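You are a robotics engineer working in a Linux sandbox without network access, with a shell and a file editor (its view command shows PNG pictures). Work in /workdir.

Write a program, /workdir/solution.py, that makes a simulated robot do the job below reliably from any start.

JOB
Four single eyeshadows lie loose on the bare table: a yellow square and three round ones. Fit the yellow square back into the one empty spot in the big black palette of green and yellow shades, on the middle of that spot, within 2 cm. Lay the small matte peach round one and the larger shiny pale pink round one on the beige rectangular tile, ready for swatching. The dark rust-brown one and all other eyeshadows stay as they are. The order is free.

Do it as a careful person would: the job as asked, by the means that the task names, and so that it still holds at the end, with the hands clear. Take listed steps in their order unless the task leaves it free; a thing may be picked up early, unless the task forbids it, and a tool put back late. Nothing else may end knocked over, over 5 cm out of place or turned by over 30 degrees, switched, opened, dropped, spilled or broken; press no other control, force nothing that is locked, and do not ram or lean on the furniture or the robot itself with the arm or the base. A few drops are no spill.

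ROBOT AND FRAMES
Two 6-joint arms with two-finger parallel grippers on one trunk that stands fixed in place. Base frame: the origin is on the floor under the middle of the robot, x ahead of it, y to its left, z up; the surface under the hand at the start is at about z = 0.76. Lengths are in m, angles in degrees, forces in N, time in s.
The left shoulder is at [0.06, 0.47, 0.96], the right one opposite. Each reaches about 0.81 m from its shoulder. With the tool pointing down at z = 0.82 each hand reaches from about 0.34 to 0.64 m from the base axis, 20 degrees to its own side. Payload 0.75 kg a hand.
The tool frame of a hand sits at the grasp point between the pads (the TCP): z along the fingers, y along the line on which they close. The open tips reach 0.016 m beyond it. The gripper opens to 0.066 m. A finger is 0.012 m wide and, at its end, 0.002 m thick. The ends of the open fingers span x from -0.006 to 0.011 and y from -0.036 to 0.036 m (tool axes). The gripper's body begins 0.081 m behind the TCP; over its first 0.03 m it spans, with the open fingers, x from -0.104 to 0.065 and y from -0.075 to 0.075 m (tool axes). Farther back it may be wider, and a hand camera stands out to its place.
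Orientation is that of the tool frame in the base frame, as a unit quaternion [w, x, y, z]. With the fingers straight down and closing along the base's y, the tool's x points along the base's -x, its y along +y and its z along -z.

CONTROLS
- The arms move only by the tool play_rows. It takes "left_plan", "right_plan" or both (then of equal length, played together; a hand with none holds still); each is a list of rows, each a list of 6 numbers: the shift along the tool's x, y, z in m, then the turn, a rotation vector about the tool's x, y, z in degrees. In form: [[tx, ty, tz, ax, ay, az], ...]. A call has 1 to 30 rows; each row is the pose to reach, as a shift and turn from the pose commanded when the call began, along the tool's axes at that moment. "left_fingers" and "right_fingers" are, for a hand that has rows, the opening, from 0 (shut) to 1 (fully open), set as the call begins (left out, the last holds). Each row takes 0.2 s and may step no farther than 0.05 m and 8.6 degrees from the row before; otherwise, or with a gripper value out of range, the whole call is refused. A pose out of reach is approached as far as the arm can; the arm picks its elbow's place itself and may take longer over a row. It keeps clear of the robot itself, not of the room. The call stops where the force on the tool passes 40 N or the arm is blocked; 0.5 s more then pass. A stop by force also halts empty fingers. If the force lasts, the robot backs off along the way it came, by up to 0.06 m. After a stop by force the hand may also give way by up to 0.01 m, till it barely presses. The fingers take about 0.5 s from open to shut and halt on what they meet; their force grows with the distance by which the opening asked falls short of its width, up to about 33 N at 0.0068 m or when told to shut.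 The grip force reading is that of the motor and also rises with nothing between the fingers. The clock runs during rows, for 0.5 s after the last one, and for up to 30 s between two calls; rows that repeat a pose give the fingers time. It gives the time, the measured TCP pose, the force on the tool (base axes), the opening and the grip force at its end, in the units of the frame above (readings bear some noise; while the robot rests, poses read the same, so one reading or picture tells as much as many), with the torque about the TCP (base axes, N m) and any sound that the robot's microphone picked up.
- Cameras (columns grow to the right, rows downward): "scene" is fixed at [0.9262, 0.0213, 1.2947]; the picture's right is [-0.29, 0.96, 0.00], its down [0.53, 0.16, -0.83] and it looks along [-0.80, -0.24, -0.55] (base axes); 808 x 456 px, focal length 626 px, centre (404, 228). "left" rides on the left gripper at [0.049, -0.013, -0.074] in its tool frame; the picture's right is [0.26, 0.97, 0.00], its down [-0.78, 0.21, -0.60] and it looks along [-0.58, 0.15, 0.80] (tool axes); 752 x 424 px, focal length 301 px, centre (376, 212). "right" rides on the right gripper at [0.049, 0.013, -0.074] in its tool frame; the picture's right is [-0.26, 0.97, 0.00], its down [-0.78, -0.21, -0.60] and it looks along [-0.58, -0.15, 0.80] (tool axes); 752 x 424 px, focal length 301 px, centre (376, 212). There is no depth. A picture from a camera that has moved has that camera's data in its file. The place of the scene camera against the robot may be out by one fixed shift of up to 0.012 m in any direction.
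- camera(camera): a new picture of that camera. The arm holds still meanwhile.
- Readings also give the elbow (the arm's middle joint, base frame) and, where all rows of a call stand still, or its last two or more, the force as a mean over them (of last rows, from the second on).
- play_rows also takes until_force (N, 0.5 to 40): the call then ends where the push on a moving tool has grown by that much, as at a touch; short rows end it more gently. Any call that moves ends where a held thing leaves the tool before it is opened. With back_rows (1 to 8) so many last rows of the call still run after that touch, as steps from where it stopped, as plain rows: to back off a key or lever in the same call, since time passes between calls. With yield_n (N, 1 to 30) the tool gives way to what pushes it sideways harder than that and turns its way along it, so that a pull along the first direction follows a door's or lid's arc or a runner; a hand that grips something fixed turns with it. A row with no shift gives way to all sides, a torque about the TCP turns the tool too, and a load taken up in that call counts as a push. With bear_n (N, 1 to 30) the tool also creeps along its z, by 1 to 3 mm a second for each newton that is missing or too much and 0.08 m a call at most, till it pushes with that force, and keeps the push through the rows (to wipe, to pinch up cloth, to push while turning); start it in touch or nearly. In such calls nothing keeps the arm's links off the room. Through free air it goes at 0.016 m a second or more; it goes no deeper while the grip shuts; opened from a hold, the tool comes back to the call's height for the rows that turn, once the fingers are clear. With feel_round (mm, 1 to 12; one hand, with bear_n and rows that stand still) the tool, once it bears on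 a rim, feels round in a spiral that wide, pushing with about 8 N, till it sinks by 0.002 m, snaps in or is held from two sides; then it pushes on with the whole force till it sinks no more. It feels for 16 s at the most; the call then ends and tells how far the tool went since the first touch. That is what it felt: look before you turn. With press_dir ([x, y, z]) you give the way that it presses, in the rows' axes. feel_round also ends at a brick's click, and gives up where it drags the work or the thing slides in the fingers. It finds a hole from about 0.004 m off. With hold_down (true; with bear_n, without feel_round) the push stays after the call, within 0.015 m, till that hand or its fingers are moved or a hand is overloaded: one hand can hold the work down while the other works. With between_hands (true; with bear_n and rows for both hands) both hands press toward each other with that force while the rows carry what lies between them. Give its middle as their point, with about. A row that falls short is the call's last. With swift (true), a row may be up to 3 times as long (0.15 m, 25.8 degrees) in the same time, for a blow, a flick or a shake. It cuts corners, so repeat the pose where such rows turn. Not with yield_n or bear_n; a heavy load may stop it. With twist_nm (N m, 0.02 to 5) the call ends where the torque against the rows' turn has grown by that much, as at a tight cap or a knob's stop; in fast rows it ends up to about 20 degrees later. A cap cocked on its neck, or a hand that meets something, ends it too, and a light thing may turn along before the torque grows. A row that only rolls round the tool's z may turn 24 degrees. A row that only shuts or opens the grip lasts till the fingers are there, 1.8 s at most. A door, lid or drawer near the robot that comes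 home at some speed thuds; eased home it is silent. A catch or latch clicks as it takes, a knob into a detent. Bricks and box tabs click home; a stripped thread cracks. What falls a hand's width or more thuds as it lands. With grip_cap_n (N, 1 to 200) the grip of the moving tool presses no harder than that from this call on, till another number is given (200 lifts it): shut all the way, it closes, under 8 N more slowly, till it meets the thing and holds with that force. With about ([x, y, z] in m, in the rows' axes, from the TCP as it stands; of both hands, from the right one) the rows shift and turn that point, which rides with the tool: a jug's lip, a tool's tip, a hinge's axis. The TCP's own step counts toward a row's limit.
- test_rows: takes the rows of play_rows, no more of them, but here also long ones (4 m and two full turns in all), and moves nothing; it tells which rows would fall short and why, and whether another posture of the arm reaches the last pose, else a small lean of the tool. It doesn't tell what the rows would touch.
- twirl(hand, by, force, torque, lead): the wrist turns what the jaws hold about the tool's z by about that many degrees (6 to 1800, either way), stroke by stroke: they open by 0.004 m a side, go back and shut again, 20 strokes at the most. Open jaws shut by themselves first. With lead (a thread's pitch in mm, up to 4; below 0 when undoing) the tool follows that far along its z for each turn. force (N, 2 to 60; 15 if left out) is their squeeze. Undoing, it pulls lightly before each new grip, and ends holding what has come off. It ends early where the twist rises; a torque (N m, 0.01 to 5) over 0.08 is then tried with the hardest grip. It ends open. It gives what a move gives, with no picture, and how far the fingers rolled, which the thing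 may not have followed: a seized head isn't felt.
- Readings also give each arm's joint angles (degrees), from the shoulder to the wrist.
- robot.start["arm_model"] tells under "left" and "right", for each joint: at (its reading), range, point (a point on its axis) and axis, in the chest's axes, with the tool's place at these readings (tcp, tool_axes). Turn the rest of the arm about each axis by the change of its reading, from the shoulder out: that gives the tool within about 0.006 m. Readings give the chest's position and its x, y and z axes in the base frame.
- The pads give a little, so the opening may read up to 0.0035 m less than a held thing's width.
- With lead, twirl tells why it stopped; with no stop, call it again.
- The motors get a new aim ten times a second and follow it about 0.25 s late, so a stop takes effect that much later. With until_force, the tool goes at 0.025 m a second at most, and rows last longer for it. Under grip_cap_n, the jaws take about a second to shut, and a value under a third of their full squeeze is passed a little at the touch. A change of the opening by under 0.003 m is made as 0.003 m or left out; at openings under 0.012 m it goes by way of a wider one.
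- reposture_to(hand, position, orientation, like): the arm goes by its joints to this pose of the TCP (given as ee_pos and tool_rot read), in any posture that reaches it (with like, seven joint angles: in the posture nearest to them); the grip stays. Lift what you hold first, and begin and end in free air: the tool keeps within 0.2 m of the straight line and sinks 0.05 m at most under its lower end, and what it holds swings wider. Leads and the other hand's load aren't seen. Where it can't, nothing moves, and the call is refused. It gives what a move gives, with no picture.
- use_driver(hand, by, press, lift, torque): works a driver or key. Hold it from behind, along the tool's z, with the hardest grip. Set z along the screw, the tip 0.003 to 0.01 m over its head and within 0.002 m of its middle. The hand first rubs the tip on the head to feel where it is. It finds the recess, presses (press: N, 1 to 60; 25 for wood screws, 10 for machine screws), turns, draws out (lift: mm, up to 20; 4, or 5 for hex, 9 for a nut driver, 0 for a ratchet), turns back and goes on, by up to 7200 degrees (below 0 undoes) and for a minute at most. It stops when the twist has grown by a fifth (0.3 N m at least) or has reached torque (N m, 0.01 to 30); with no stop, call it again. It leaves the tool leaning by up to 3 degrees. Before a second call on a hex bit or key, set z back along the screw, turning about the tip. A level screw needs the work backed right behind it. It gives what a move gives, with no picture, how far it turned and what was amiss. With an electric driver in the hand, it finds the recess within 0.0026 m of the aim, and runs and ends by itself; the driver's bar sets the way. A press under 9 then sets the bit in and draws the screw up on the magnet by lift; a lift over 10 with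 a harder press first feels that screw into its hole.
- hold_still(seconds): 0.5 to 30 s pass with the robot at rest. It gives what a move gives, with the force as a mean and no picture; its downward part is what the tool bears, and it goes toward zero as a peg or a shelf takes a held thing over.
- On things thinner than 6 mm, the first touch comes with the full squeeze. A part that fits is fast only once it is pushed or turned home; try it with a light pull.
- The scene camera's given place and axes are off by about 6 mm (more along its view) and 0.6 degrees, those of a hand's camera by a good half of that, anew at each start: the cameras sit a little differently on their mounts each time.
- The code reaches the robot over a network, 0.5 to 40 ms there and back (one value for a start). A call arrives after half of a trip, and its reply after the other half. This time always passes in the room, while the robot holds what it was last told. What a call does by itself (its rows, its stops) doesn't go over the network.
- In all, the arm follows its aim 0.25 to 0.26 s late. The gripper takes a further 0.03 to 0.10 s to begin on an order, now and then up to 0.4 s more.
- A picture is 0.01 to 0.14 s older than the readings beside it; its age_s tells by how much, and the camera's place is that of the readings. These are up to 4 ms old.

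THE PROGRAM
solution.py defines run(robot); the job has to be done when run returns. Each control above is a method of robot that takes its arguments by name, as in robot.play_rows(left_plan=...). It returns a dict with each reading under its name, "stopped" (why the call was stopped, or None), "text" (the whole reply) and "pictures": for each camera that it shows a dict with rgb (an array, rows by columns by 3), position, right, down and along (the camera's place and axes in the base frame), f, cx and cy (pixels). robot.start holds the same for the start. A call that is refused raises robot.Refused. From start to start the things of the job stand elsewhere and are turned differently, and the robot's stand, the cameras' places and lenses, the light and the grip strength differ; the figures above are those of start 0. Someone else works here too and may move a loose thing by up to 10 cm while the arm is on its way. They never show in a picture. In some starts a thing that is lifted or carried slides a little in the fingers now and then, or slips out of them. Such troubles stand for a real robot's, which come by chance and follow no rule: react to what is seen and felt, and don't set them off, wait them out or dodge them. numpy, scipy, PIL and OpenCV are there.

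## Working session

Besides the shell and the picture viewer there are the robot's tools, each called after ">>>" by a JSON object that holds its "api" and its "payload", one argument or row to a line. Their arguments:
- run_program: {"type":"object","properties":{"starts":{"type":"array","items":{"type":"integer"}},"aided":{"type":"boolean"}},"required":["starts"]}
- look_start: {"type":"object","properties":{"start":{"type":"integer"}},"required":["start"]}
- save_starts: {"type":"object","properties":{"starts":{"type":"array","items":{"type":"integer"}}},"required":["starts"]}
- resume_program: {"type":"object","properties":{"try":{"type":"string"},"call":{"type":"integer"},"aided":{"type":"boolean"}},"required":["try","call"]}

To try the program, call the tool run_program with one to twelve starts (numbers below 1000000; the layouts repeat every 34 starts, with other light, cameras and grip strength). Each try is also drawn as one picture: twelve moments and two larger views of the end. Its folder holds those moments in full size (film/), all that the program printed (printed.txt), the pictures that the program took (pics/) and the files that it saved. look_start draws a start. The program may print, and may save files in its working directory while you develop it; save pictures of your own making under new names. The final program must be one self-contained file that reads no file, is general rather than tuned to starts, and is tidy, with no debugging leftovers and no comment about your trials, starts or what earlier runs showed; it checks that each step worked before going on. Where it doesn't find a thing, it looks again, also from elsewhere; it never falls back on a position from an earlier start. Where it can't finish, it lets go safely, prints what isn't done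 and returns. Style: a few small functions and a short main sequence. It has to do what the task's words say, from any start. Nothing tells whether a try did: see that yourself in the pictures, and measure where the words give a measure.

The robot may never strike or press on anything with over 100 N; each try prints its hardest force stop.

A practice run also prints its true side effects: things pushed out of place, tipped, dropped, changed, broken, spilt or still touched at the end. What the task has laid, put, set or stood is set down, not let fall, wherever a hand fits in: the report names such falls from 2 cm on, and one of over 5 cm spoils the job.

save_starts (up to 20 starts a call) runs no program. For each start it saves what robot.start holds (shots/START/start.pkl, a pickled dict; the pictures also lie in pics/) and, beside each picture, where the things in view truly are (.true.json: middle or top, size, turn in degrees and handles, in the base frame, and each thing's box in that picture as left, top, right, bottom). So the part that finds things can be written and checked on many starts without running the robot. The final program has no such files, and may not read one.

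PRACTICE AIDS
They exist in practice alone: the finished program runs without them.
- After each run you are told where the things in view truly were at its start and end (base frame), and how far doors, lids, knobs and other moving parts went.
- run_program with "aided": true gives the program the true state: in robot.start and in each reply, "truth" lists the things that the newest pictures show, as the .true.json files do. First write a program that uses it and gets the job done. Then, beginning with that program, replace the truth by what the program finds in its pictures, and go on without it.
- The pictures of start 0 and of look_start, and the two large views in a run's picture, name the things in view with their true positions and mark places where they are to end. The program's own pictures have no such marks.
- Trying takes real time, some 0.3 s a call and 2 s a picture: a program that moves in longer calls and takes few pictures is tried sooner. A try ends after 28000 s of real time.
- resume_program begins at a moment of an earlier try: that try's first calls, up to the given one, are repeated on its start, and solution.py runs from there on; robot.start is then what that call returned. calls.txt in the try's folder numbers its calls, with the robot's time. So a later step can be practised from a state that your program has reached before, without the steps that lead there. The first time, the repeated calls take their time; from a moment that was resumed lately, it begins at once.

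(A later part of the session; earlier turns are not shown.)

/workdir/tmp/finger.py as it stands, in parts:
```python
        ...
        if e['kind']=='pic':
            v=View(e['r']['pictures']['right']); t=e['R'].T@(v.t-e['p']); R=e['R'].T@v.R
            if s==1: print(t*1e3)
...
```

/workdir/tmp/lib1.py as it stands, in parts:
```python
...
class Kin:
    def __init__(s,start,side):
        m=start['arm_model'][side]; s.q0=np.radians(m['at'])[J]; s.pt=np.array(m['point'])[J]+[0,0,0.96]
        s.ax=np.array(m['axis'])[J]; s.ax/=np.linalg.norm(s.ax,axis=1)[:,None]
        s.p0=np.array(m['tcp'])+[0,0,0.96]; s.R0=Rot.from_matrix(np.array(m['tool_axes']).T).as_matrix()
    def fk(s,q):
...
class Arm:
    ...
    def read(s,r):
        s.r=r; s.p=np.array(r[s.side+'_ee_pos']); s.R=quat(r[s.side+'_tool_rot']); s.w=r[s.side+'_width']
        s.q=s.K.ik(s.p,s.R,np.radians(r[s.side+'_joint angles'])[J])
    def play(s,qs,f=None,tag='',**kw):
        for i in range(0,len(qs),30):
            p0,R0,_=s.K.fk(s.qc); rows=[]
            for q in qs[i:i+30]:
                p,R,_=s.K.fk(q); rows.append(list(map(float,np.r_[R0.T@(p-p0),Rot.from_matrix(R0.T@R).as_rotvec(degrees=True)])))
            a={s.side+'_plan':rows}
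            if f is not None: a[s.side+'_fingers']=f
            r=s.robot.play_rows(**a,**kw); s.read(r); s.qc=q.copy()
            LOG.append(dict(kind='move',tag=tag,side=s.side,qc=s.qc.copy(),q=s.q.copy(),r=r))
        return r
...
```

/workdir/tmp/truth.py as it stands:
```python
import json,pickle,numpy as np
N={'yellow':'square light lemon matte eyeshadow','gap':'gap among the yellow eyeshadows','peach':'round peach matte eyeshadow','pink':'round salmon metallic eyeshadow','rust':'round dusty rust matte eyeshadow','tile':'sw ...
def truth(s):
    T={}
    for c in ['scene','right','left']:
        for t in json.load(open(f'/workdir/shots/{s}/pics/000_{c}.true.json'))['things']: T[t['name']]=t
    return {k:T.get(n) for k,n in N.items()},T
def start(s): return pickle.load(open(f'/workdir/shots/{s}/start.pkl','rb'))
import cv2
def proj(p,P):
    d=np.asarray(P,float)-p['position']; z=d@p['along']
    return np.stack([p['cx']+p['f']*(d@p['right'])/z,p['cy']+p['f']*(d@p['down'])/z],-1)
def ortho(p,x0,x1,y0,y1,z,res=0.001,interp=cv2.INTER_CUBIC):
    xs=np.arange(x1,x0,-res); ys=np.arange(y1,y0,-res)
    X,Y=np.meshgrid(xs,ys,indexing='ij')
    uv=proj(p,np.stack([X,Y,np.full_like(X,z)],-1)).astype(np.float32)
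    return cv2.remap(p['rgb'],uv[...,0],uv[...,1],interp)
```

View /workdir/tmp/a.png

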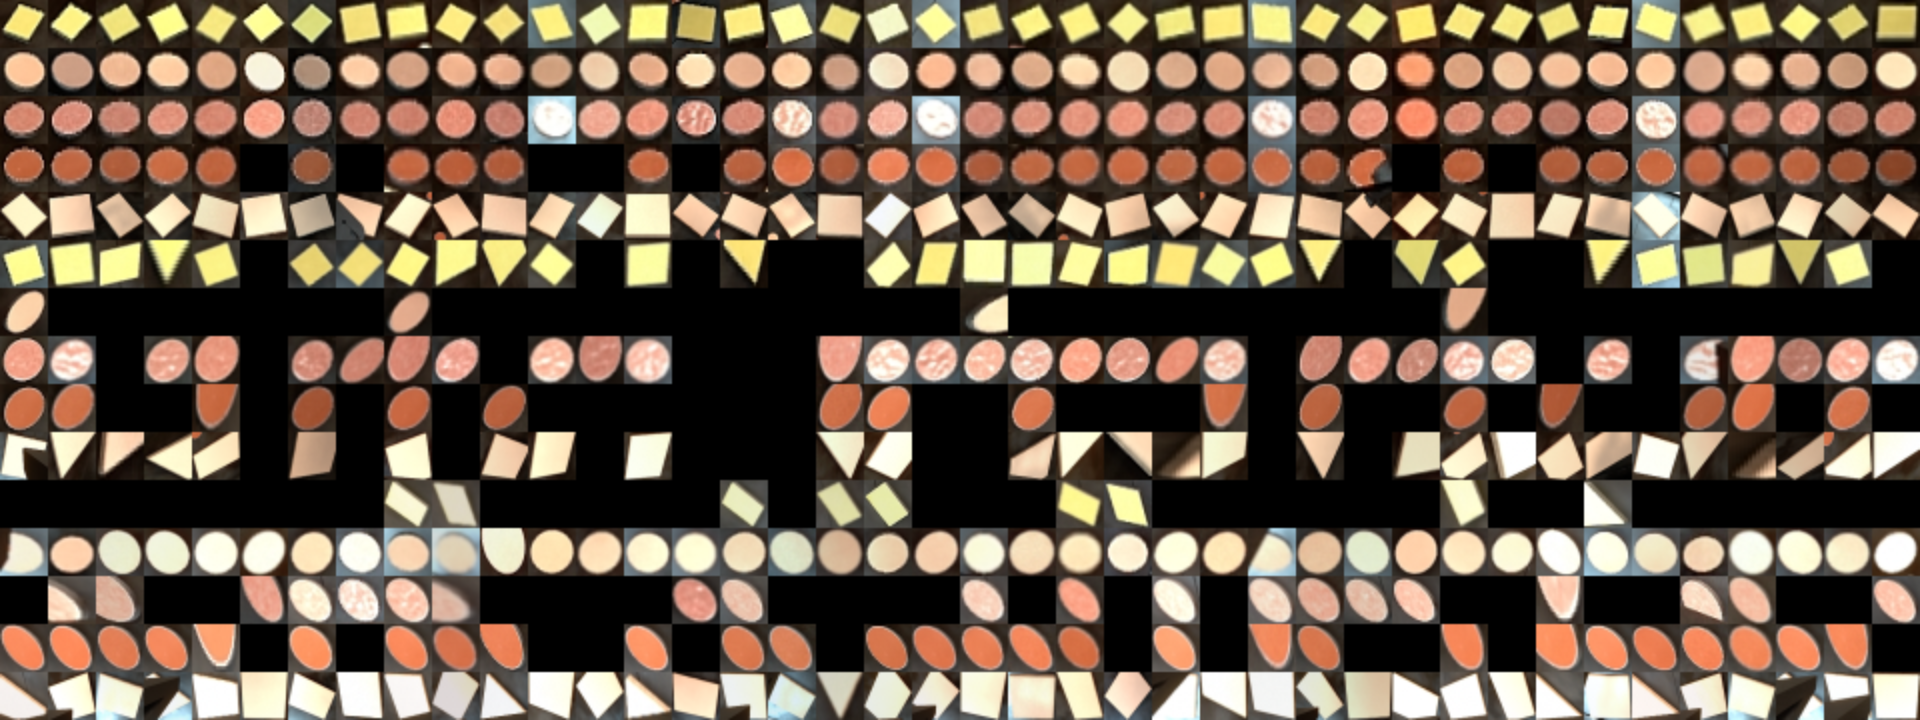

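```bash
mkdir -p /workdir/src; cd /workdir; cat > src/main.py <<'E'
"""Fits the loose yellow eyeshadow into its palette and lays the two pale round ones on the tile.

The scene camera tells what lies where. Each hand then closes in by its own camera: the outline
of a pan shows how the hand is really tilted and how high it is, and the outline of the fingers
shows where the camera sits. Lengths are in m and angles in radians.
"""
from dataclasses import dataclass

import cv2
import numpy as np
from scipy.ndimage import gaussian_filter1d, map_coordinates
from scipy.optimize import least_squares, minimize
from scipy.spatial.transform import Rotation

TABLE = 0.76
RADIUS, PAN_HEIGHT = 0.013, 0.0035          # half the width of a pan, and its height
PAN_TOP = TABLE + PAN_HEIGHT
TILE_SIZE, TILE_TOP = np.array([0.10, 0.07]), TABLE + 0.007
PALETTE_TOP = TABLE + 0.0075                # of the pans in the palette
WORK_AREA = np.array([[0.18, -0.60], [0.80, 0.36]])
CARRY = TABLE + 0.026                       # low, so that a pan that slips comes to no harm

TIP = np.array([0, 0, 0.016])               # the fingertips in the tool frame
FULL_OPENING = 0.066
ARM_SPAN, HAND_LENGTH = 0.588, 0.216        # shoulder to wrist with a bent elbow; wrist to tips
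REACH = 0.605                               # from the shoulder, with the hand nearly upright
JOINTS = [0, 1, 3, 4, 5, 6]
FRICTION = np.radians([0.18, 1.1, 0.45, 0.15, 0.4, 0.3])    # how far a joint trails its command
SAG = np.radians([0, -0.9, 0.45, 0, -0.45, 0])


class Setback(Exception):
    """A step did not work out, and the table has to be looked at afresh."""


@dataclass
class Thing:
    kind: str                               # "square", "round" or "tile"
    xy: np.ndarray
    yaw: float = 0.0
    paleness: float = 1.0                   # blue over red


def note(*args):
    pass


# ---------------------------------------------------------------- geometry

def length(vector):
    return np.linalg.norm(vector, axis=-1)


def direction(angle):
    return np.stack([np.cos(angle), np.sin(angle)], -1)


def bearing(vector):
    return np.arctan2(vector[1], vector[0])


def wrap(angle, period):
    return (angle + period / 2) % period - period / 2


def turn(vector):
    return Rotation.from_rotvec(vector).as_matrix()


def turn_between(start, end):
    return Rotation.from_matrix(end @ start.T).as_rotvec()


def hand_axes(heading, lean=0.0):
    """Tool axes with the fingers down, leaning along the heading and closing across it."""
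    return turn([0, 0, heading]) @ turn([0, np.pi - lean, 0])


def box_distance(points, centre, yaw, half):
    """Signed distance of points from a rectangle."""
    over = np.abs((points - centre) @ turn([0, 0, yaw])[:2, :2]) - half
    return length(np.maximum(over, 0)) + np.minimum(over.max(-1), 0)


# ---------------------------------------------------------------- pictures

class View:
    """A picture, the pose of its camera and the pixels that the fingers leave free."""

    def __init__(self, picture):
        self.rgb = np.asarray(picture["rgb"], np.float32)
        self.position = np.array(picture["position"], float)
        axes = np.array([picture[name] for name in ("right", "down", "along")]).T
        self.axes = Rotation.from_matrix(axes).as_matrix()
        self.focal = picture["f"]
        self.middle = np.array([picture["cx"], picture["cy"]]) - 0.5
        self.free = np.ones(self.rgb.shape[:2], np.uint8)
        self.pivot = self.position.copy()

    def project(self, points):
        local = (points - self.position) @ self.axes
        return self.middle + self.focal * local[..., :2] / np.maximum(local[..., 2:], 1e-4)

    def pixels(self, xy, z):
        return self.project(np.concatenate([xy, np.full_like(xy[..., :1], z)], -1))

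    def corrected(self, correction):
        """The camera's pose after a tilt about x and y round the pivot, and a rise."""
        tilt = turn([correction[0], correction[1], 0])
        return self.pivot + tilt @ (self.position - self.pivot) + [0, 0, correction[2]], tilt @ self.axes

    def correct(self, correction):
        self.position, self.axes = self.corrected(correction)
        self.pivot = self.pivot + [0, 0, correction[2]]

    def ground(self, pixels, z, correction=(0, 0, 0)):
        position, axes = self.corrected(correction)
        rays = np.c_[(pixels - self.middle) / self.focal, np.ones(len(pixels))] @ axes.T
        return position[:2] + rays[:, :2] * (z - position[2]) / rays[:, 2:]

    def hide(self, points, margin):
        hull = cv2.convexHull(self.project(points).clip(-5000, 5000).astype(np.int32))
        cv2.fillPoly(self.free, [hull], 0)
        cv2.polylines(self.free, [hull], True, 0, 2 * margin)

    def plan(self, area, z, step):
        """The area seen from straight above: its colours, where it is seen, and each pixel's place."""
        xy = np.stack(np.meshgrid(*[np.arange(low, high, step) for low, high in area.T], indexing="ij"), -1)
        pixels = self.pixels(xy, z).astype(np.float32)
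        seen = cv2.remap(self.free, pixels, None, cv2.INTER_NEAREST) > 0
        return cv2.remap(self.rgb, pixels, None, cv2.INTER_LINEAR), seen, xy


def sample(image, pixels, order=1):
    return map_coordinates(image, [pixels[..., 1], pixels[..., 0]], order=order)


def around(centre, half):
    return np.array([centre - half, centre + half])


def warmth(rgb):
    """High on the pans and the tile, low on the dark table and in its bluish glare."""
    return rgb[..., 0] - 0.4 * rgb[..., 2]


def identify(contour, rgb, seen, xy):
    """The pan or tile that a bright patch in a plan of 1 mm a pixel is, or None."""
    area = cv2.contourArea(contour)
    if not 330 < area < 9500 or area < 0.92 * cv2.contourArea(cv2.convexHull(contour)):
        return None
    points = contour[:, 0, ::-1].astype(np.float32)
    centre, sides, degrees = cv2.minAreaRect(points)
    inside = cv2.drawContours(np.zeros(seen.shape, np.uint8), [contour], 0, 1, -1)
    border = (cv2.dilate(inside, np.ones((9, 9))) > cv2.dilate(inside, np.ones((5, 5))))
    colour = np.median(rgb[inside > 0], axis=0)
    if seen[border].mean() < 0.9 or warmth(colour) < np.percentile(warmth(rgb[border]), 70) + 25:
        return None
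    place = xy[0, 0] + 0.001 * np.array(centre)
    if np.all(np.abs(0.001 * np.sort(sides)[::-1] / TILE_SIZE - 1) < 0.16) and area > 0.88 * np.prod(sides):
        return Thing("tile", place, np.radians(degrees + 90 * (sides[1] > sides[0])))
    if min(sides) < 20 or max(sides) > 33:
        return None
    spokes = (points - centre) @ [1, 1j]
    corners = np.mean((np.abs(spokes) / np.abs(spokes).mean() - 1) * (spokes / np.abs(spokes)) ** 4)
    square = abs(corners) > 0.03 and colour[1] > 0.75 * colour[0]
    return Thing("square" if square else "round", place, np.angle(-corners) / 4, colour[2] / colour[0])


def spot(view, area):
    """The pans and tiles that stand out from the table at several levels of brightness."""
    rgb, seen, xy = view.plan(area, PAN_TOP, 0.001)
    warm = cv2.GaussianBlur(warmth(rgb), (0, 0), 0.7)
    disc = cv2.getStructuringElement(cv2.MORPH_ELLIPSE, (7, 7))
    groups = []
    for level in range(30, 200, 8):
        mask = cv2.morphologyEx(((warm > level) & seen).astype(np.uint8), cv2.MORPH_OPEN, disc)
        for contour in cv2.findContours(mask, cv2.RETR_EXTERNAL, cv2.CHAIN_APPROX_NONE)[0]:
            thing = identify(contour, rgb, seen, xy)
            if thing:
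                group = next((g for g in groups if length(g[0].xy - thing.xy) < 0.008
                              and (g[0].kind == "tile") == (thing.kind == "tile")), None)
                groups.append([thing]) if group is None else group.append(thing)
    return [group[len(group) // 2] for group in groups if len(group) > 1]


def outline(shape, square, offsets):
    """Points across the rim of a pan (x, y, yaw): 72 places round it, by the outward offsets."""
    index = np.arange(72)
    angles = shape[2] + (index // 18 * np.pi / 2 if square else index * np.pi / 36)
    along = (index % 18 / 8.5 - 1) * 0.8 * RADIUS * square
    feet = shape[:2] + direction(angles + np.pi / 2) * along[:, None]
    return feet[:, None] + direction(angles)[:, None] * (RADIUS + offsets)[:, None]


def rim_pixels(view, shape, square, z, width):
    """Where the picture falls off most steeply, going outward across the rim of a pan."""
    pixels = view.pixels(outline(shape, square, np.linspace(-width, width, 41)), z)
    pixels = pixels[sample(view.free, pixels, 0).all(1)]
    if not len(pixels):
        return np.zeros((0, 2))
    spacing = length(pixels[:, 1] - pixels[:, 0])
    bright = sample(view.rgb @ np.float32([0.6, 0.4, 0]), pixels)
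    fall = -gaussian_filter1d(bright, 0.5 / np.median(spacing), axis=1, order=1) / spacing[:, None]
    rows, best = np.arange(len(fall)), fall[:, 1:-1].argmax(1) + 1
    before, peak, after = (fall[rows, best + k] for k in (-1, 0, 1))
    part = np.clip(0.5 * (before - after) / np.minimum(before - 2 * peak + after, -1e-6), -1, 1)
    found = pixels[rows, best] + part[:, None] * (pixels[rows, best + 1] - pixels[rows, best])
    return found[(peak > 6) & (best > 1) & (best < 39)]


def fit_pans(view, shapes, square, z, doubt=(0.04, 0.04, 0.005)):
    """Fits pans (x, y, yaw) with level tops at height z, and corrects the view to agree with them.

    Gives the pans whose rims were found, and the correction (tilt about x and y, rise).
    """
    shapes, total = np.array(shapes, float).reshape(-1, 3), np.zeros(3)
    for width, tolerance in ((0.0035, 0.001), (0.002, 0.0005), (0.0012, 0.0004)):
        rims = [rim_pixels(view, shape, square, z, width) for shape in shapes]
        shapes, rims = shapes[[len(rim) > 30 for rim in rims]], [rim for rim in rims if len(rim) > 30]
        if not rims:
            break
        owner = np.repeat(np.arange(len(rims)), [len(rim) for rim in rims])
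        pixels, centres = np.concatenate(rims), view.pixels(shapes[:, :2], z)

        def placed(x):
            return np.c_[view.ground(centres, z, x[:3]), shapes[:, 2]] + x[3:].reshape(-1, 3) * [1, 1, square]

        def misfit(x):
            points, pans = view.ground(pixels, z, x[:3]), placed(x)
            gaps = (box_distance(points, pans[0, :2], pans[0, 2], RADIUS) if square
                    else length(points - pans[owner, :2]) - RADIUS)
            gaps = np.sign(gaps) * np.sqrt(np.log1p((gaps / 0.0002) ** 2))
            return np.r_[0.5 * gaps, (total + x[:3]) / doubt, x[3:]]

        x = least_squares(misfit, np.zeros(3 + shapes.size), method="lm", x_scale=0.001, max_nfev=600).x
        close = np.abs(misfit(x)[:len(owner)]) < 0.5 * np.sqrt(np.log1p((tolerance / 0.0002) ** 2))
        shapes = placed(x)[np.bincount(owner, close) > 30]
        view.correct(x[:3])
        total += x[:3]
    return shapes, total


# ---------------------------------------------------------------- arms

def finger_edges(opening):
    """The straight edges of the fingers' outline in the tool frame: start, end and the way out."""
    edges = []
    for side in (-1, 1):
        near, far, back = (np.array([x, side * (opening / 2 + y), TIP[2]])
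                           for x, y in ((0.0048, 0), (-0.0048, 0), (0.0048, 0.0018)))
        edges += [(near, far, [0, -side, 0]),
                  (far, far + [-0.0123, side * 0.0036, -0.035], [0, -side, 0]),
                  (back, back + [0.004, side * 0.0075, -0.018], [1, 0, 0])]
    return np.array(edges)


class Arm:
    """One arm. Its poses are those of the fingertips, corrected by what its camera has seen."""

    MOUNTS = np.stack(np.meshgrid(*[np.linspace(-0.008, 0.008, 27)] * 3), -1).reshape(-1, 3)

    def __init__(self, robot, side):
        self.robot, self.side = robot, side
        model, chest = robot.start["arm_model"][side], np.array(robot.start["chest position"])
        self.rest = np.radians(model["at"])[JOINTS]
        self.points = np.array(model["point"])[JOINTS] + chest
        self.spindles = np.array(model["axis"])[JOINTS]
        self.rest_pose = model["tcp"] + chest, Rotation.from_matrix(np.transpose(model["tool_axes"])).as_matrix()
        self.shoulder = self.points[1]
        self.tilt = np.eye(3)               # true against read orientation, turning with the shoulder
        self.offset = np.zeros(3)           # true against read position
        self.mount_votes = -0.5 * (length(self.MOUNTS) / 0.01) ** 2
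        self.sag = SAG.copy()
        self.read(robot.start)
        self.command = self.joints.copy()
        self.study_fingers(View(robot.start["pictures"][side]))

    def forward(self, joints):
        """The TCP's position and axes at these joint angles, and their Jacobian."""
        axes, shift, spindles, points = np.eye(3), np.zeros(3), [], []
        for point, spindle, angle in zip(self.points, self.spindles, joints - self.rest):
            spindles.append(axes @ spindle)
            points.append(axes @ point + shift)
            axes = axes @ turn(spindle * angle)
            shift = points[-1] - axes @ point
        position = axes @ self.rest_pose[0] + shift
        return position, axes @ self.rest_pose[1], np.c_[np.cross(spindles, position - points), spindles].T

    def inverse(self, position, axes, joints):
        for _ in range(20):
            reached, turned, jacobian = self.forward(joints)
            error = np.r_[position - reached, turn_between(turned, axes)]
            if length(error) < 1e-5:
                break
            joints = joints + np.linalg.solve(jacobian.T @ jacobian + 1e-5 * np.eye(6), jacobian.T @ error)
        return joints

    def read(self, reply):
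        self.tcp = np.array(reply[self.side + "_ee_pos"])
        self.tool = Rotation.from_quat(np.roll(reply[self.side + "_tool_rot"], -1)).as_matrix()
        self.opening = reply[self.side + "_width"]
        self.joints = self.inverse(self.tcp, self.tool, np.radians(reply[self.side + "_joint angles"])[JOINTS])

    def facing(self, place):
        return bearing(place[:2] - self.shoulder[:2])

    def distance(self, place):
        return length(place[..., :2] - self.shoulder[:2])

    def tilt_at(self, place):
        swing = turn([0, 0, self.facing(place)])
        return swing @ self.tilt @ swing.T

    @property
    def axes(self):
        return self.tilt_at(self.tcp) @ self.tool

    @property
    def tip(self):
        return self.tcp + self.offset + self.axes @ TIP

    def correct(self, correction):
        tip, swing = self.tip, turn([0, 0, self.facing(self.tcp)])
        self.tilt = swing.T @ turn([correction[0], correction[1], 0]) @ swing @ self.tilt
        self.offset += tip + [0, 0, correction[2]] - self.tip

    def lean_for(self, tip, heading):
        """The least lean along the heading with which the fingertips get there."""
        for lean in np.radians(np.arange(0, 40)):
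            fingers = self.tilt_at(tip).T @ hand_axes(heading, lean)[:, 2]
            if length(tip - self.offset - HAND_LENGTH * fingers - self.shoulder) < ARM_SPAN:
                return lean
        return np.inf

    def play(self, commands, opening):
        position, axes, _ = self.forward(self.command)
        rows = [np.r_[(p - position) @ axes, np.degrees(turn_between(axes, a) @ axes)].tolist()
                for p, a, _ in map(self.forward, commands)]
        fingers = {} if opening is None else {self.side + "_fingers": opening / FULL_OPENING}
        reply = self.robot.play_rows(**{self.side + "_plan": rows}, **fingers)
        self.read(reply)
        self.command = commands[-1]
        if reply["stopped"]:
            self.command = self.joints + self.sag
            raise Setback(reply["stopped"])

    def move(self, tip, heading, lean=0.0, opening=None, step=0.025, touching=False):
        """Takes the fingertips along a straight line, leading each joint by its friction."""
        lean = max(lean, self.lean_for(tip, heading))
        if np.isinf(lean):
            raise Setback("out of reach")
        axes = hand_axes(heading, lean)
        shift = tip - axes @ TIP - self.offset - self.tcp
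        swing = turn_between(self.tool, self.tilt_at(tip).T @ axes)
        count = int(max(length(shift) / step, length(swing) / 0.08)) + 1
        path = [self.joints]
        for part in np.arange(1, count + 1) / count:
            path.append(self.inverse(self.tcp + part * shift, turn(part * swing) @ self.tool, path[-1]))
        lead = FRICTION * np.clip(np.diff(path, axis=0) * count / np.radians(0.1), -1, 1)
        commands = list(path[1:] + self.sag + lead)
        commands.append(commands[-1])
        for first in range(0, len(commands), 30):
            self.play(commands[first:first + 30], opening)
        if not touching:
            self.sag += 0.4 * (path[-1] - self.joints)
        note("move", self.side, tip, np.degrees([heading, lean]), "err", 1e3 * (self.tip - tip), "w", self.opening)

    def set_fingers(self, opening):
        self.play([self.command] * 3, opening)

    def study_fingers(self, view):
        """Each picture votes for the places of the camera from which the fingers' edges fit it."""
        shade = np.log(cv2.GaussianBlur(view.rgb.mean(2), (0, 0), 1.0) + 20)
        for start, end, outward in finger_edges(self.opening):
            points = self.tcp + np.linspace(start, end, 10) @ self.tool.T
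            ends = view.project(points[[0, -1]])
            across = direction(bearing(ends[1] - ends[0]) + np.pi / 2)
            across *= 1.5 * np.sign(across @ (view.project(points[0] + 0.001 * self.tool @ outward) - ends[0]))
            pixels = view.project(points - (self.MOUNTS @ self.tool.T)[:, None])
            rise = sample(shade, pixels + across) - sample(shade, pixels - across)
            self.mount_votes += np.tanh(rise / 0.25).clip(-0.2, 1).sum(1)

    def look(self):
        view = View(self.robot.camera(camera=self.side)["pictures"][self.side])
        if self.opening > 2 * RADIUS + 0.006:
            self.study_fingers(view)
        weights = np.exp((self.mount_votes - self.mount_votes.max()) / 2)
        mount = self.tool @ (weights @ self.MOUNTS) / weights.sum()
        tilt = self.tilt_at(self.tcp)
        view.position = self.tcp + self.offset + tilt @ (view.position + mount - self.tcp)
        view.axes, view.pivot = tilt @ view.axes, self.tip
        for side in (-1, 1):
            finger = [[x, side * (self.opening / 2 + y), z] for x, y, z in (
                (0.005, 0, 0.016), (-0.005, 0, 0.016), (0.005, 0.002, 0.016), (-0.028, 0.006, -0.05),
                (0.02, 0.006, -0.05), (0.022, 0.04, -0.045), (-0.028, 0.04, -0.05))]
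            view.hide(self.tip + (finger - TIP) @ self.axes.T, 3)
        note("look", self.side, view, 1e3 * self.tool.T @ mount)
        return view

    def rise(self, z, opening=None):
        axes = self.axes
        self.move(np.r_[self.tip[:2], z], bearing(-axes[:, 0]), np.arcsin(-axes[2, 0] * -1).clip(0), opening)

    def park(self):
        if self.tip[2] < TABLE + 0.1:
            self.rise(TABLE + 0.12)
        self.move(np.array([0.30, 0.55 * np.sign(self.shoulder[1]), TABLE + 0.24]), 0.0, opening=FULL_OPENING)
E
cat > tmp/t1.py <<'E'
import sys,time; sys.path[:0]=['/workdir/tmp','/workdir/src']
from truth import *
from main import *
np.set_printoptions(precision=2,suppress=True,linewidth=200)
class R: pass
for s in range(40):
    d=start(s); T,A=truth(s); v=View(d['pictures']['scene']); t0=time.time()
    gx=T['gap']['top'][0]; area=WORK_AREA.copy(); area[1,0]=gx-0.02
    th=spot(v,area); dt=time.time()-t0
    if T['rust'] is None: T['rust']={'centre':np.array(T['gap']['top'])+[-.221,.09,0],'yaw':0}
    o=f'{s:2d} {dt:.1f}s '; used=set()
    for k,kind in(('yellow','square'),('peach','round'),('pink','round'),('rust','round'),('tile','tile')):
        c=[(length(t.xy-T[k]['centre'][:2]),i) for i,t in enumerate(th) if t.kind==kind]
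        if c and min(c)[0]<0.03:
            e,i=min(c); used.add(i); o+=f"{k[:2]} {e*1e3:2.0f} "+(f"{th[i].paleness:.2f}" if kind=='round' else f"{np.degrees(wrap(th[i].yaw-np.radians(T[k]['yaw']+90),np.pi/2 if kind=='square' else np.pi)):3.0f}")+' | '
        else: o+=k+' MISSING | '
    r=R(); r.start=d
    for side in('right','left'):
        a=Arm(r,side); o+=str(a.MOUNTS[a.mount_votes.argmax()]*1e3)+'%.0f '%a.mount_votes.max()
    print(o,[(t.kind,t.xy) for i,t in enumerate(th) if i not in used])
E
python3 tmp/t1.py
```

```text
 0 0.3s ye  9   1 | pe 13 0.61 | pi 11 0.54 | ru 12 0.34 | ti 11   0 | [-4.31  3.69  3.69]42 [-0.62 -1.23 -1.23]44  [('round', array([0.5 , 0.02])), ('round', array([ 0.5 , -0.04])), ('round', array([ 0.5 , -0.02])), ('round', array([ 0.49, -0.27])), ('round', array([ 0.49, -0.29]))]
 1 0.2s ye 11  -0 | pe  8 0.65 | pi 10 0.58 | ru  8 0.36 | ti  7  -0 | [-1.85  0.    4.31]42 [-7.38  0.    0.62]45  []
 2 0.1s ye 10  -0 | pe  7 0.62 | pi 11 0.57 | ru  9 0.37 | ti  8   0 | [-1.23  3.69 -0.62]45 [-1.85  1.85  3.08]37  [('round', array([ 0.5 , -0.29])), ('round', array([ 0.5 , -0.31]))]
 3 0.2s ye 17  -0 | pe 19 0.65 | pi 17 0.57 | ru 17 0.36 | ti 18  -1 | [ 0.    1.23 -5.54]51 [-2.46  1.23 -1.23]34  [('round', array([0.5 , 0.02])), ('round', array([0.5 , 0.05])), ('round', array([0.49, 0.09])), ('round', array([ 0.5 , -0.01])), ('round', array([ 0.49, -0.27])), ('round', array([ 0.49, -0.29]))]
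 4 0.1s ye 24  -0 | pe 21 0.60 | pi 24 0.55 | ru 23 0.35 | ti 23   1 | [-1.85  0.   -6.15]49 [-4.92  1.23 -2.46]36  [('round', array([ 0.49, -0.28])), ('round', array([ 0.49, -0.31]))]
 5 0.2s ye 18   1 | pe 17 0.90 | pi 14 0.57 | ru 18 0.34 | ti 18   0 | [-5.54 -0.62  0.62]50 [-6.15 -4.31  6.15]33  [('round', array([0.5 , 0.14])), ('round', array([0.5 , 0.18])), ('round', array([ 0.49, -0.17])), ('round', array([ 0.49, -0.2 ])), ('round', array([0.5 , 0.05])), ('round', array([0.5 , 0.08]))]
 6 0.2s ye  3  -0 | pe  9 0.70 | pi  4 0.65 | ru  5 0.40 | ti  8  -1 | [-0.62 -2.46 -2.46]44 [-0.62  1.23  3.08]37  []
 7 0.1s ye 17  -1 | pe 19 0.66 | pi 18 0.56 | rust MISSING | tile MISSING | [-1.23 -1.23 -1.85]50 [-3.69  2.46  1.23]32  []
 8 0.2s ye 16  -2 | pe 15 0.62 | pi 16 0.55 | ru 15 0.37 | ti 15  -1 | [-1.23 -1.23 -1.23]50 [ 0.   -3.69  0.62]40  []
 9 0.2s ye 12   1 | pe 19 0.60 | pi 11 0.53 | ru 14 0.34 | ti 17   1 | [-5.54  0.62  0.62]49 [-2.46  0.62  0.  ]37  []
10 0.1s ye 11   0 | pe  8 0.62 | pi  4 0.57 | ru  9 0.37 | ti  5  -0 | [-4.31 -1.23 -1.85]44 [-4.92 -1.85  1.85]39  []
11 0.1s ye 16  -1 | pe 11 0.62 | pi 14 0.99 | ru 13 0.36 | ti 11  -0 | [-4.31  3.08  1.85]47 [-0.62  1.23  1.85]32  [('round', array([ 0.49, -0.3 ])), ('round', array([ 0.49, -0.27]))]
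12 0.2s ye  6   0 | pe 11 0.72 | pi  5 0.63 | ru  7 0.39 | ti  9   1 | [-0.62 -0.62  4.31]49 [ 0.   -0.62 -1.23]33  [('round', array([ 0.5 , -0.27])), ('round', array([ 0.5 , -0.29]))]
13 0.1s ye  2  -1 | pe  6 0.60 | pi  2 0.54 | ru  4 0.35 | ti  3  -1 | [0.62 2.46 3.69]51 [-4.31  1.23  1.23]44  [('round', array([ 0.5 , -0.27])), ('round', array([ 0.5, -0.3]))]
14 0.1s ye 18  -0 | pe 19 0.71 | pi 18 0.63 | ru 18 0.28 | ti 21   0 | [-1.23  4.31 -6.15]57 [0.62 1.85 2.46]36  []
15 0.1s ye 17   0 | pe 12 0.62 | pi 16 0.57 | ru 16 0.37 | ti 17   1 | [-1.23 -0.62 -2.46]49 [-3.08  1.85  1.85]35  []
16 0.1s ye 11   0 | pe 10 0.65 | pi 10 0.79 | ru 11 0.35 | ti 10  -0 | [-4.31 -0.62  7.38]54 [-6.15  0.62 -2.46]42  []
17 0.1s ye  4   0 | pe  6 0.64 | pi  4 0.59 | ru  4 0.38 | ti  4  -0 | [-6.77  0.62  4.31]44 [-1.85  1.85 -0.62]33  [('round', array([ 0.5, -0.3]))]
18 0.2s ye 14   1 | pe 11 0.81 | pi 16 0.66 | ru 16 0.40 | ti 15   1 | [-3.08  1.85  3.69]42 [-6.77 -1.85 -1.23]41  [('round', array([ 0.5 , -0.29])), ('round', array([ 0.5 , -0.31]))]
19 0.1s ye 11  -1 | pe  8 0.58 | pi 11 0.98 | ru 10 0.35 | ti  8  -1 | [-1.85 -2.46  1.23]40 [-4.31  3.69 -3.08]38  [('round', array([ 0.5 , -0.41])), ('round', array([ 0.5 , -0.27])), ('round', array([ 0.5, -0.3]))]
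20 0.2s ye 10   0 | pe 14 0.66 | pi 10 0.58 | ru 11 0.40 | ti 16   0 | [-1.23  1.85 -4.31]47 [-0.62 -1.85 -1.85]30  [('round', array([0.5, 0.1])), ('round', array([0.5 , 0.06])), ('round', array([ 0.5 , -0.01])), ('round', array([ 0.49, -0.27])), ('round', array([ 0.49, -0.29]))]
21 0.2s ye 15   1 | pe 17 0.62 | pi 15 0.58 | ru 15 0.39 | ti 16  -0 | [-4.31  1.85  2.46]41 [-5.54  6.15  2.46]42  [('round', array([ 0.5 , -0.03])), ('round', array([ 0.49, -0.27])), ('round', array([ 0.49, -0.3 ]))]
22 0.1s ye  8   0 | pe  3 0.70 | pi  9 0.56 | ru  8 0.38 | ti  6   0 | [-1.85  1.23  0.  ]40 [-7.38  1.23  5.54]37  []
23 0.1s ye 12  -2 | pe 10 0.74 | pi 13 0.55 | ru 12 0.36 | ti 12  -0 | [-3.69  1.85  1.23]53 [-0.62 -0.62 -3.69]38  []
24 0.1s ye  8  -0 | pe  6 0.64 | pi  7 0.59 | ru  6 0.39 | ti  9  -0 | [-3.08 -0.62  5.54]41 [ 1.85  1.23 -3.08]40  []
25 0.2s ye 12   1 | pe 14 0.60 | pi 12 0.55 | ru 13 0.35 | ti 14  -0 | [-4.31  3.69  5.54]42 [-1.23  3.08  0.62]39  [('round', array([ 0.49, -0.27])), ('round', array([ 0.49, -0.3 ]))]
26 0.1s ye 10   0 | pe 11 0.66 | pi 10 0.90 | ru  9 0.37 | ti  9  -0 | [0.   2.46 4.31]46 [-4.92 -5.54  0.62]36  []
27 0.1s ye  4   0 | pe  7 0.60 | pi  5 0.55 | ru  5 0.35 | ti  6  -0 | [ 1.85 -0.62 -2.46]50 [-6.15  1.85  0.  ]36  []
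28 0.1s ye 13   0 | pe  9 0.73 | pi 10 0.55 | rust MISSING | ti 10  -0 | [ 0.62  0.   -4.31]52 [-1.85  0.62 -4.31]37  [('round', array([ 0.5 , -0.25])), ('round', array([ 0.5 , -0.28])), ('round', array([ 0.49, -0.31]))]
29 0.2s ye  3  -0 | pe  9 0.46 | pi  3 0.43 | ru  6 0.25 | ti  4  -0 | [-3.69 -2.46 -3.08]41 [ 1.23  1.23 -8.  ]32  []
30 0.1s ye 19  -0 | pe 13 0.58 | pi 25 0.54 | ru 17 0.34 | ti 18  -0 | [ 1.85  3.08 -6.77]47 [-6.15  2.46  6.15]35  []
31 0.1s ye  2  -1 | pe  5 0.66 | pi  1 0.55 | ru  2 0.35 | ti  3   0 | [-2.46  1.23  3.08]45 [-7.38  3.69  2.46]30  [('round', array([ 0.5, -0.3]))]
32 0.1s ye  9  -0 | pe  3 0.63 | pi  5 0.56 | ru  5 0.36 | ti  8   1 | [-1.23 -1.23 -1.85]38 [-3.69  2.46  3.69]45  []
33 0.2s ye 24  -0 | pe 23 0.61 | pi 22 0.56 | ru 25 0.35 | ti 24   0 | [-0.62 -4.31 -7.38]47 [-7.38  2.46  5.54]41  [('round', array([ 0.49, -0.02])), ('round', array([ 0.49, -0.05])), ('round', array([ 0.48, -0.3 ])), ('round', array([ 0.48, -0.27]))]
34 0.1s ye 19   1 | pe 18 0.63 | pi 18 0.86 | ru 17 0.34 | ti 19   0 | [ 1.23  0.   -8.  ]35 [-4.31  1.85  3.08]43  []
35 0.2s ye 10  -0 | pe 13 0.64 | pi 10 0.57 | ru 12 0.38 | ti 13  -0 | [-3.08  1.23  0.62]38 [ 0.62 -3.08 -8.  ]40  [('round', array([ 0.5 , -0.27])), ('round', array([ 0.5 , -0.29]))]
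36 0.2s ye 15  -1 | pe 17 0.67 | pi 17 0.57 | ru 16 0.39 | ti 18  -0 | [ 0.   -3.69  0.62]40 [-1.85  1.85  4.31]32  [('round', array([0.5 , 0.11])), ('round', array([0.5 , 0.06])), ('round', array([ 0.5, -0. ])), ('round', array([ 0.49, -0.27])), ('round', array([ 0.49, -0.29]))]
37 0.2s ye  7   0 | pe  8 0.62 | pi  7 0.57 | ru  7 0.37 | ti  9  -0 | [-1.23  1.85  2.46]50 [ 0.   -1.23  0.  ]45  [('round', array([0.5, 0.1])), ('round', array([0.5 , 0.06])), ('round', array([ 0.5 , -0.26])), ('round', array([ 0.5 , -0.29]))]
38 0.1s ye  3   0 | pe  3 0.61 | pi  3 0.56 | ru  3 0.35 | ti  2   0 | [-1.23 -1.23 -4.92]43 [-3.69  1.85  8.  ]39  []
39 0.1s ye 12  -0 | pe 18 0.74 | pi  8 0.54 | ru 13 0.33 | ti 14  -1 | [-4.31 -2.46  0.62]42 [-3.08  0.    1.85]38  [('round', array([ 0.5 , -0.17])), ('round', array([ 0.5, -0.2]))]
```

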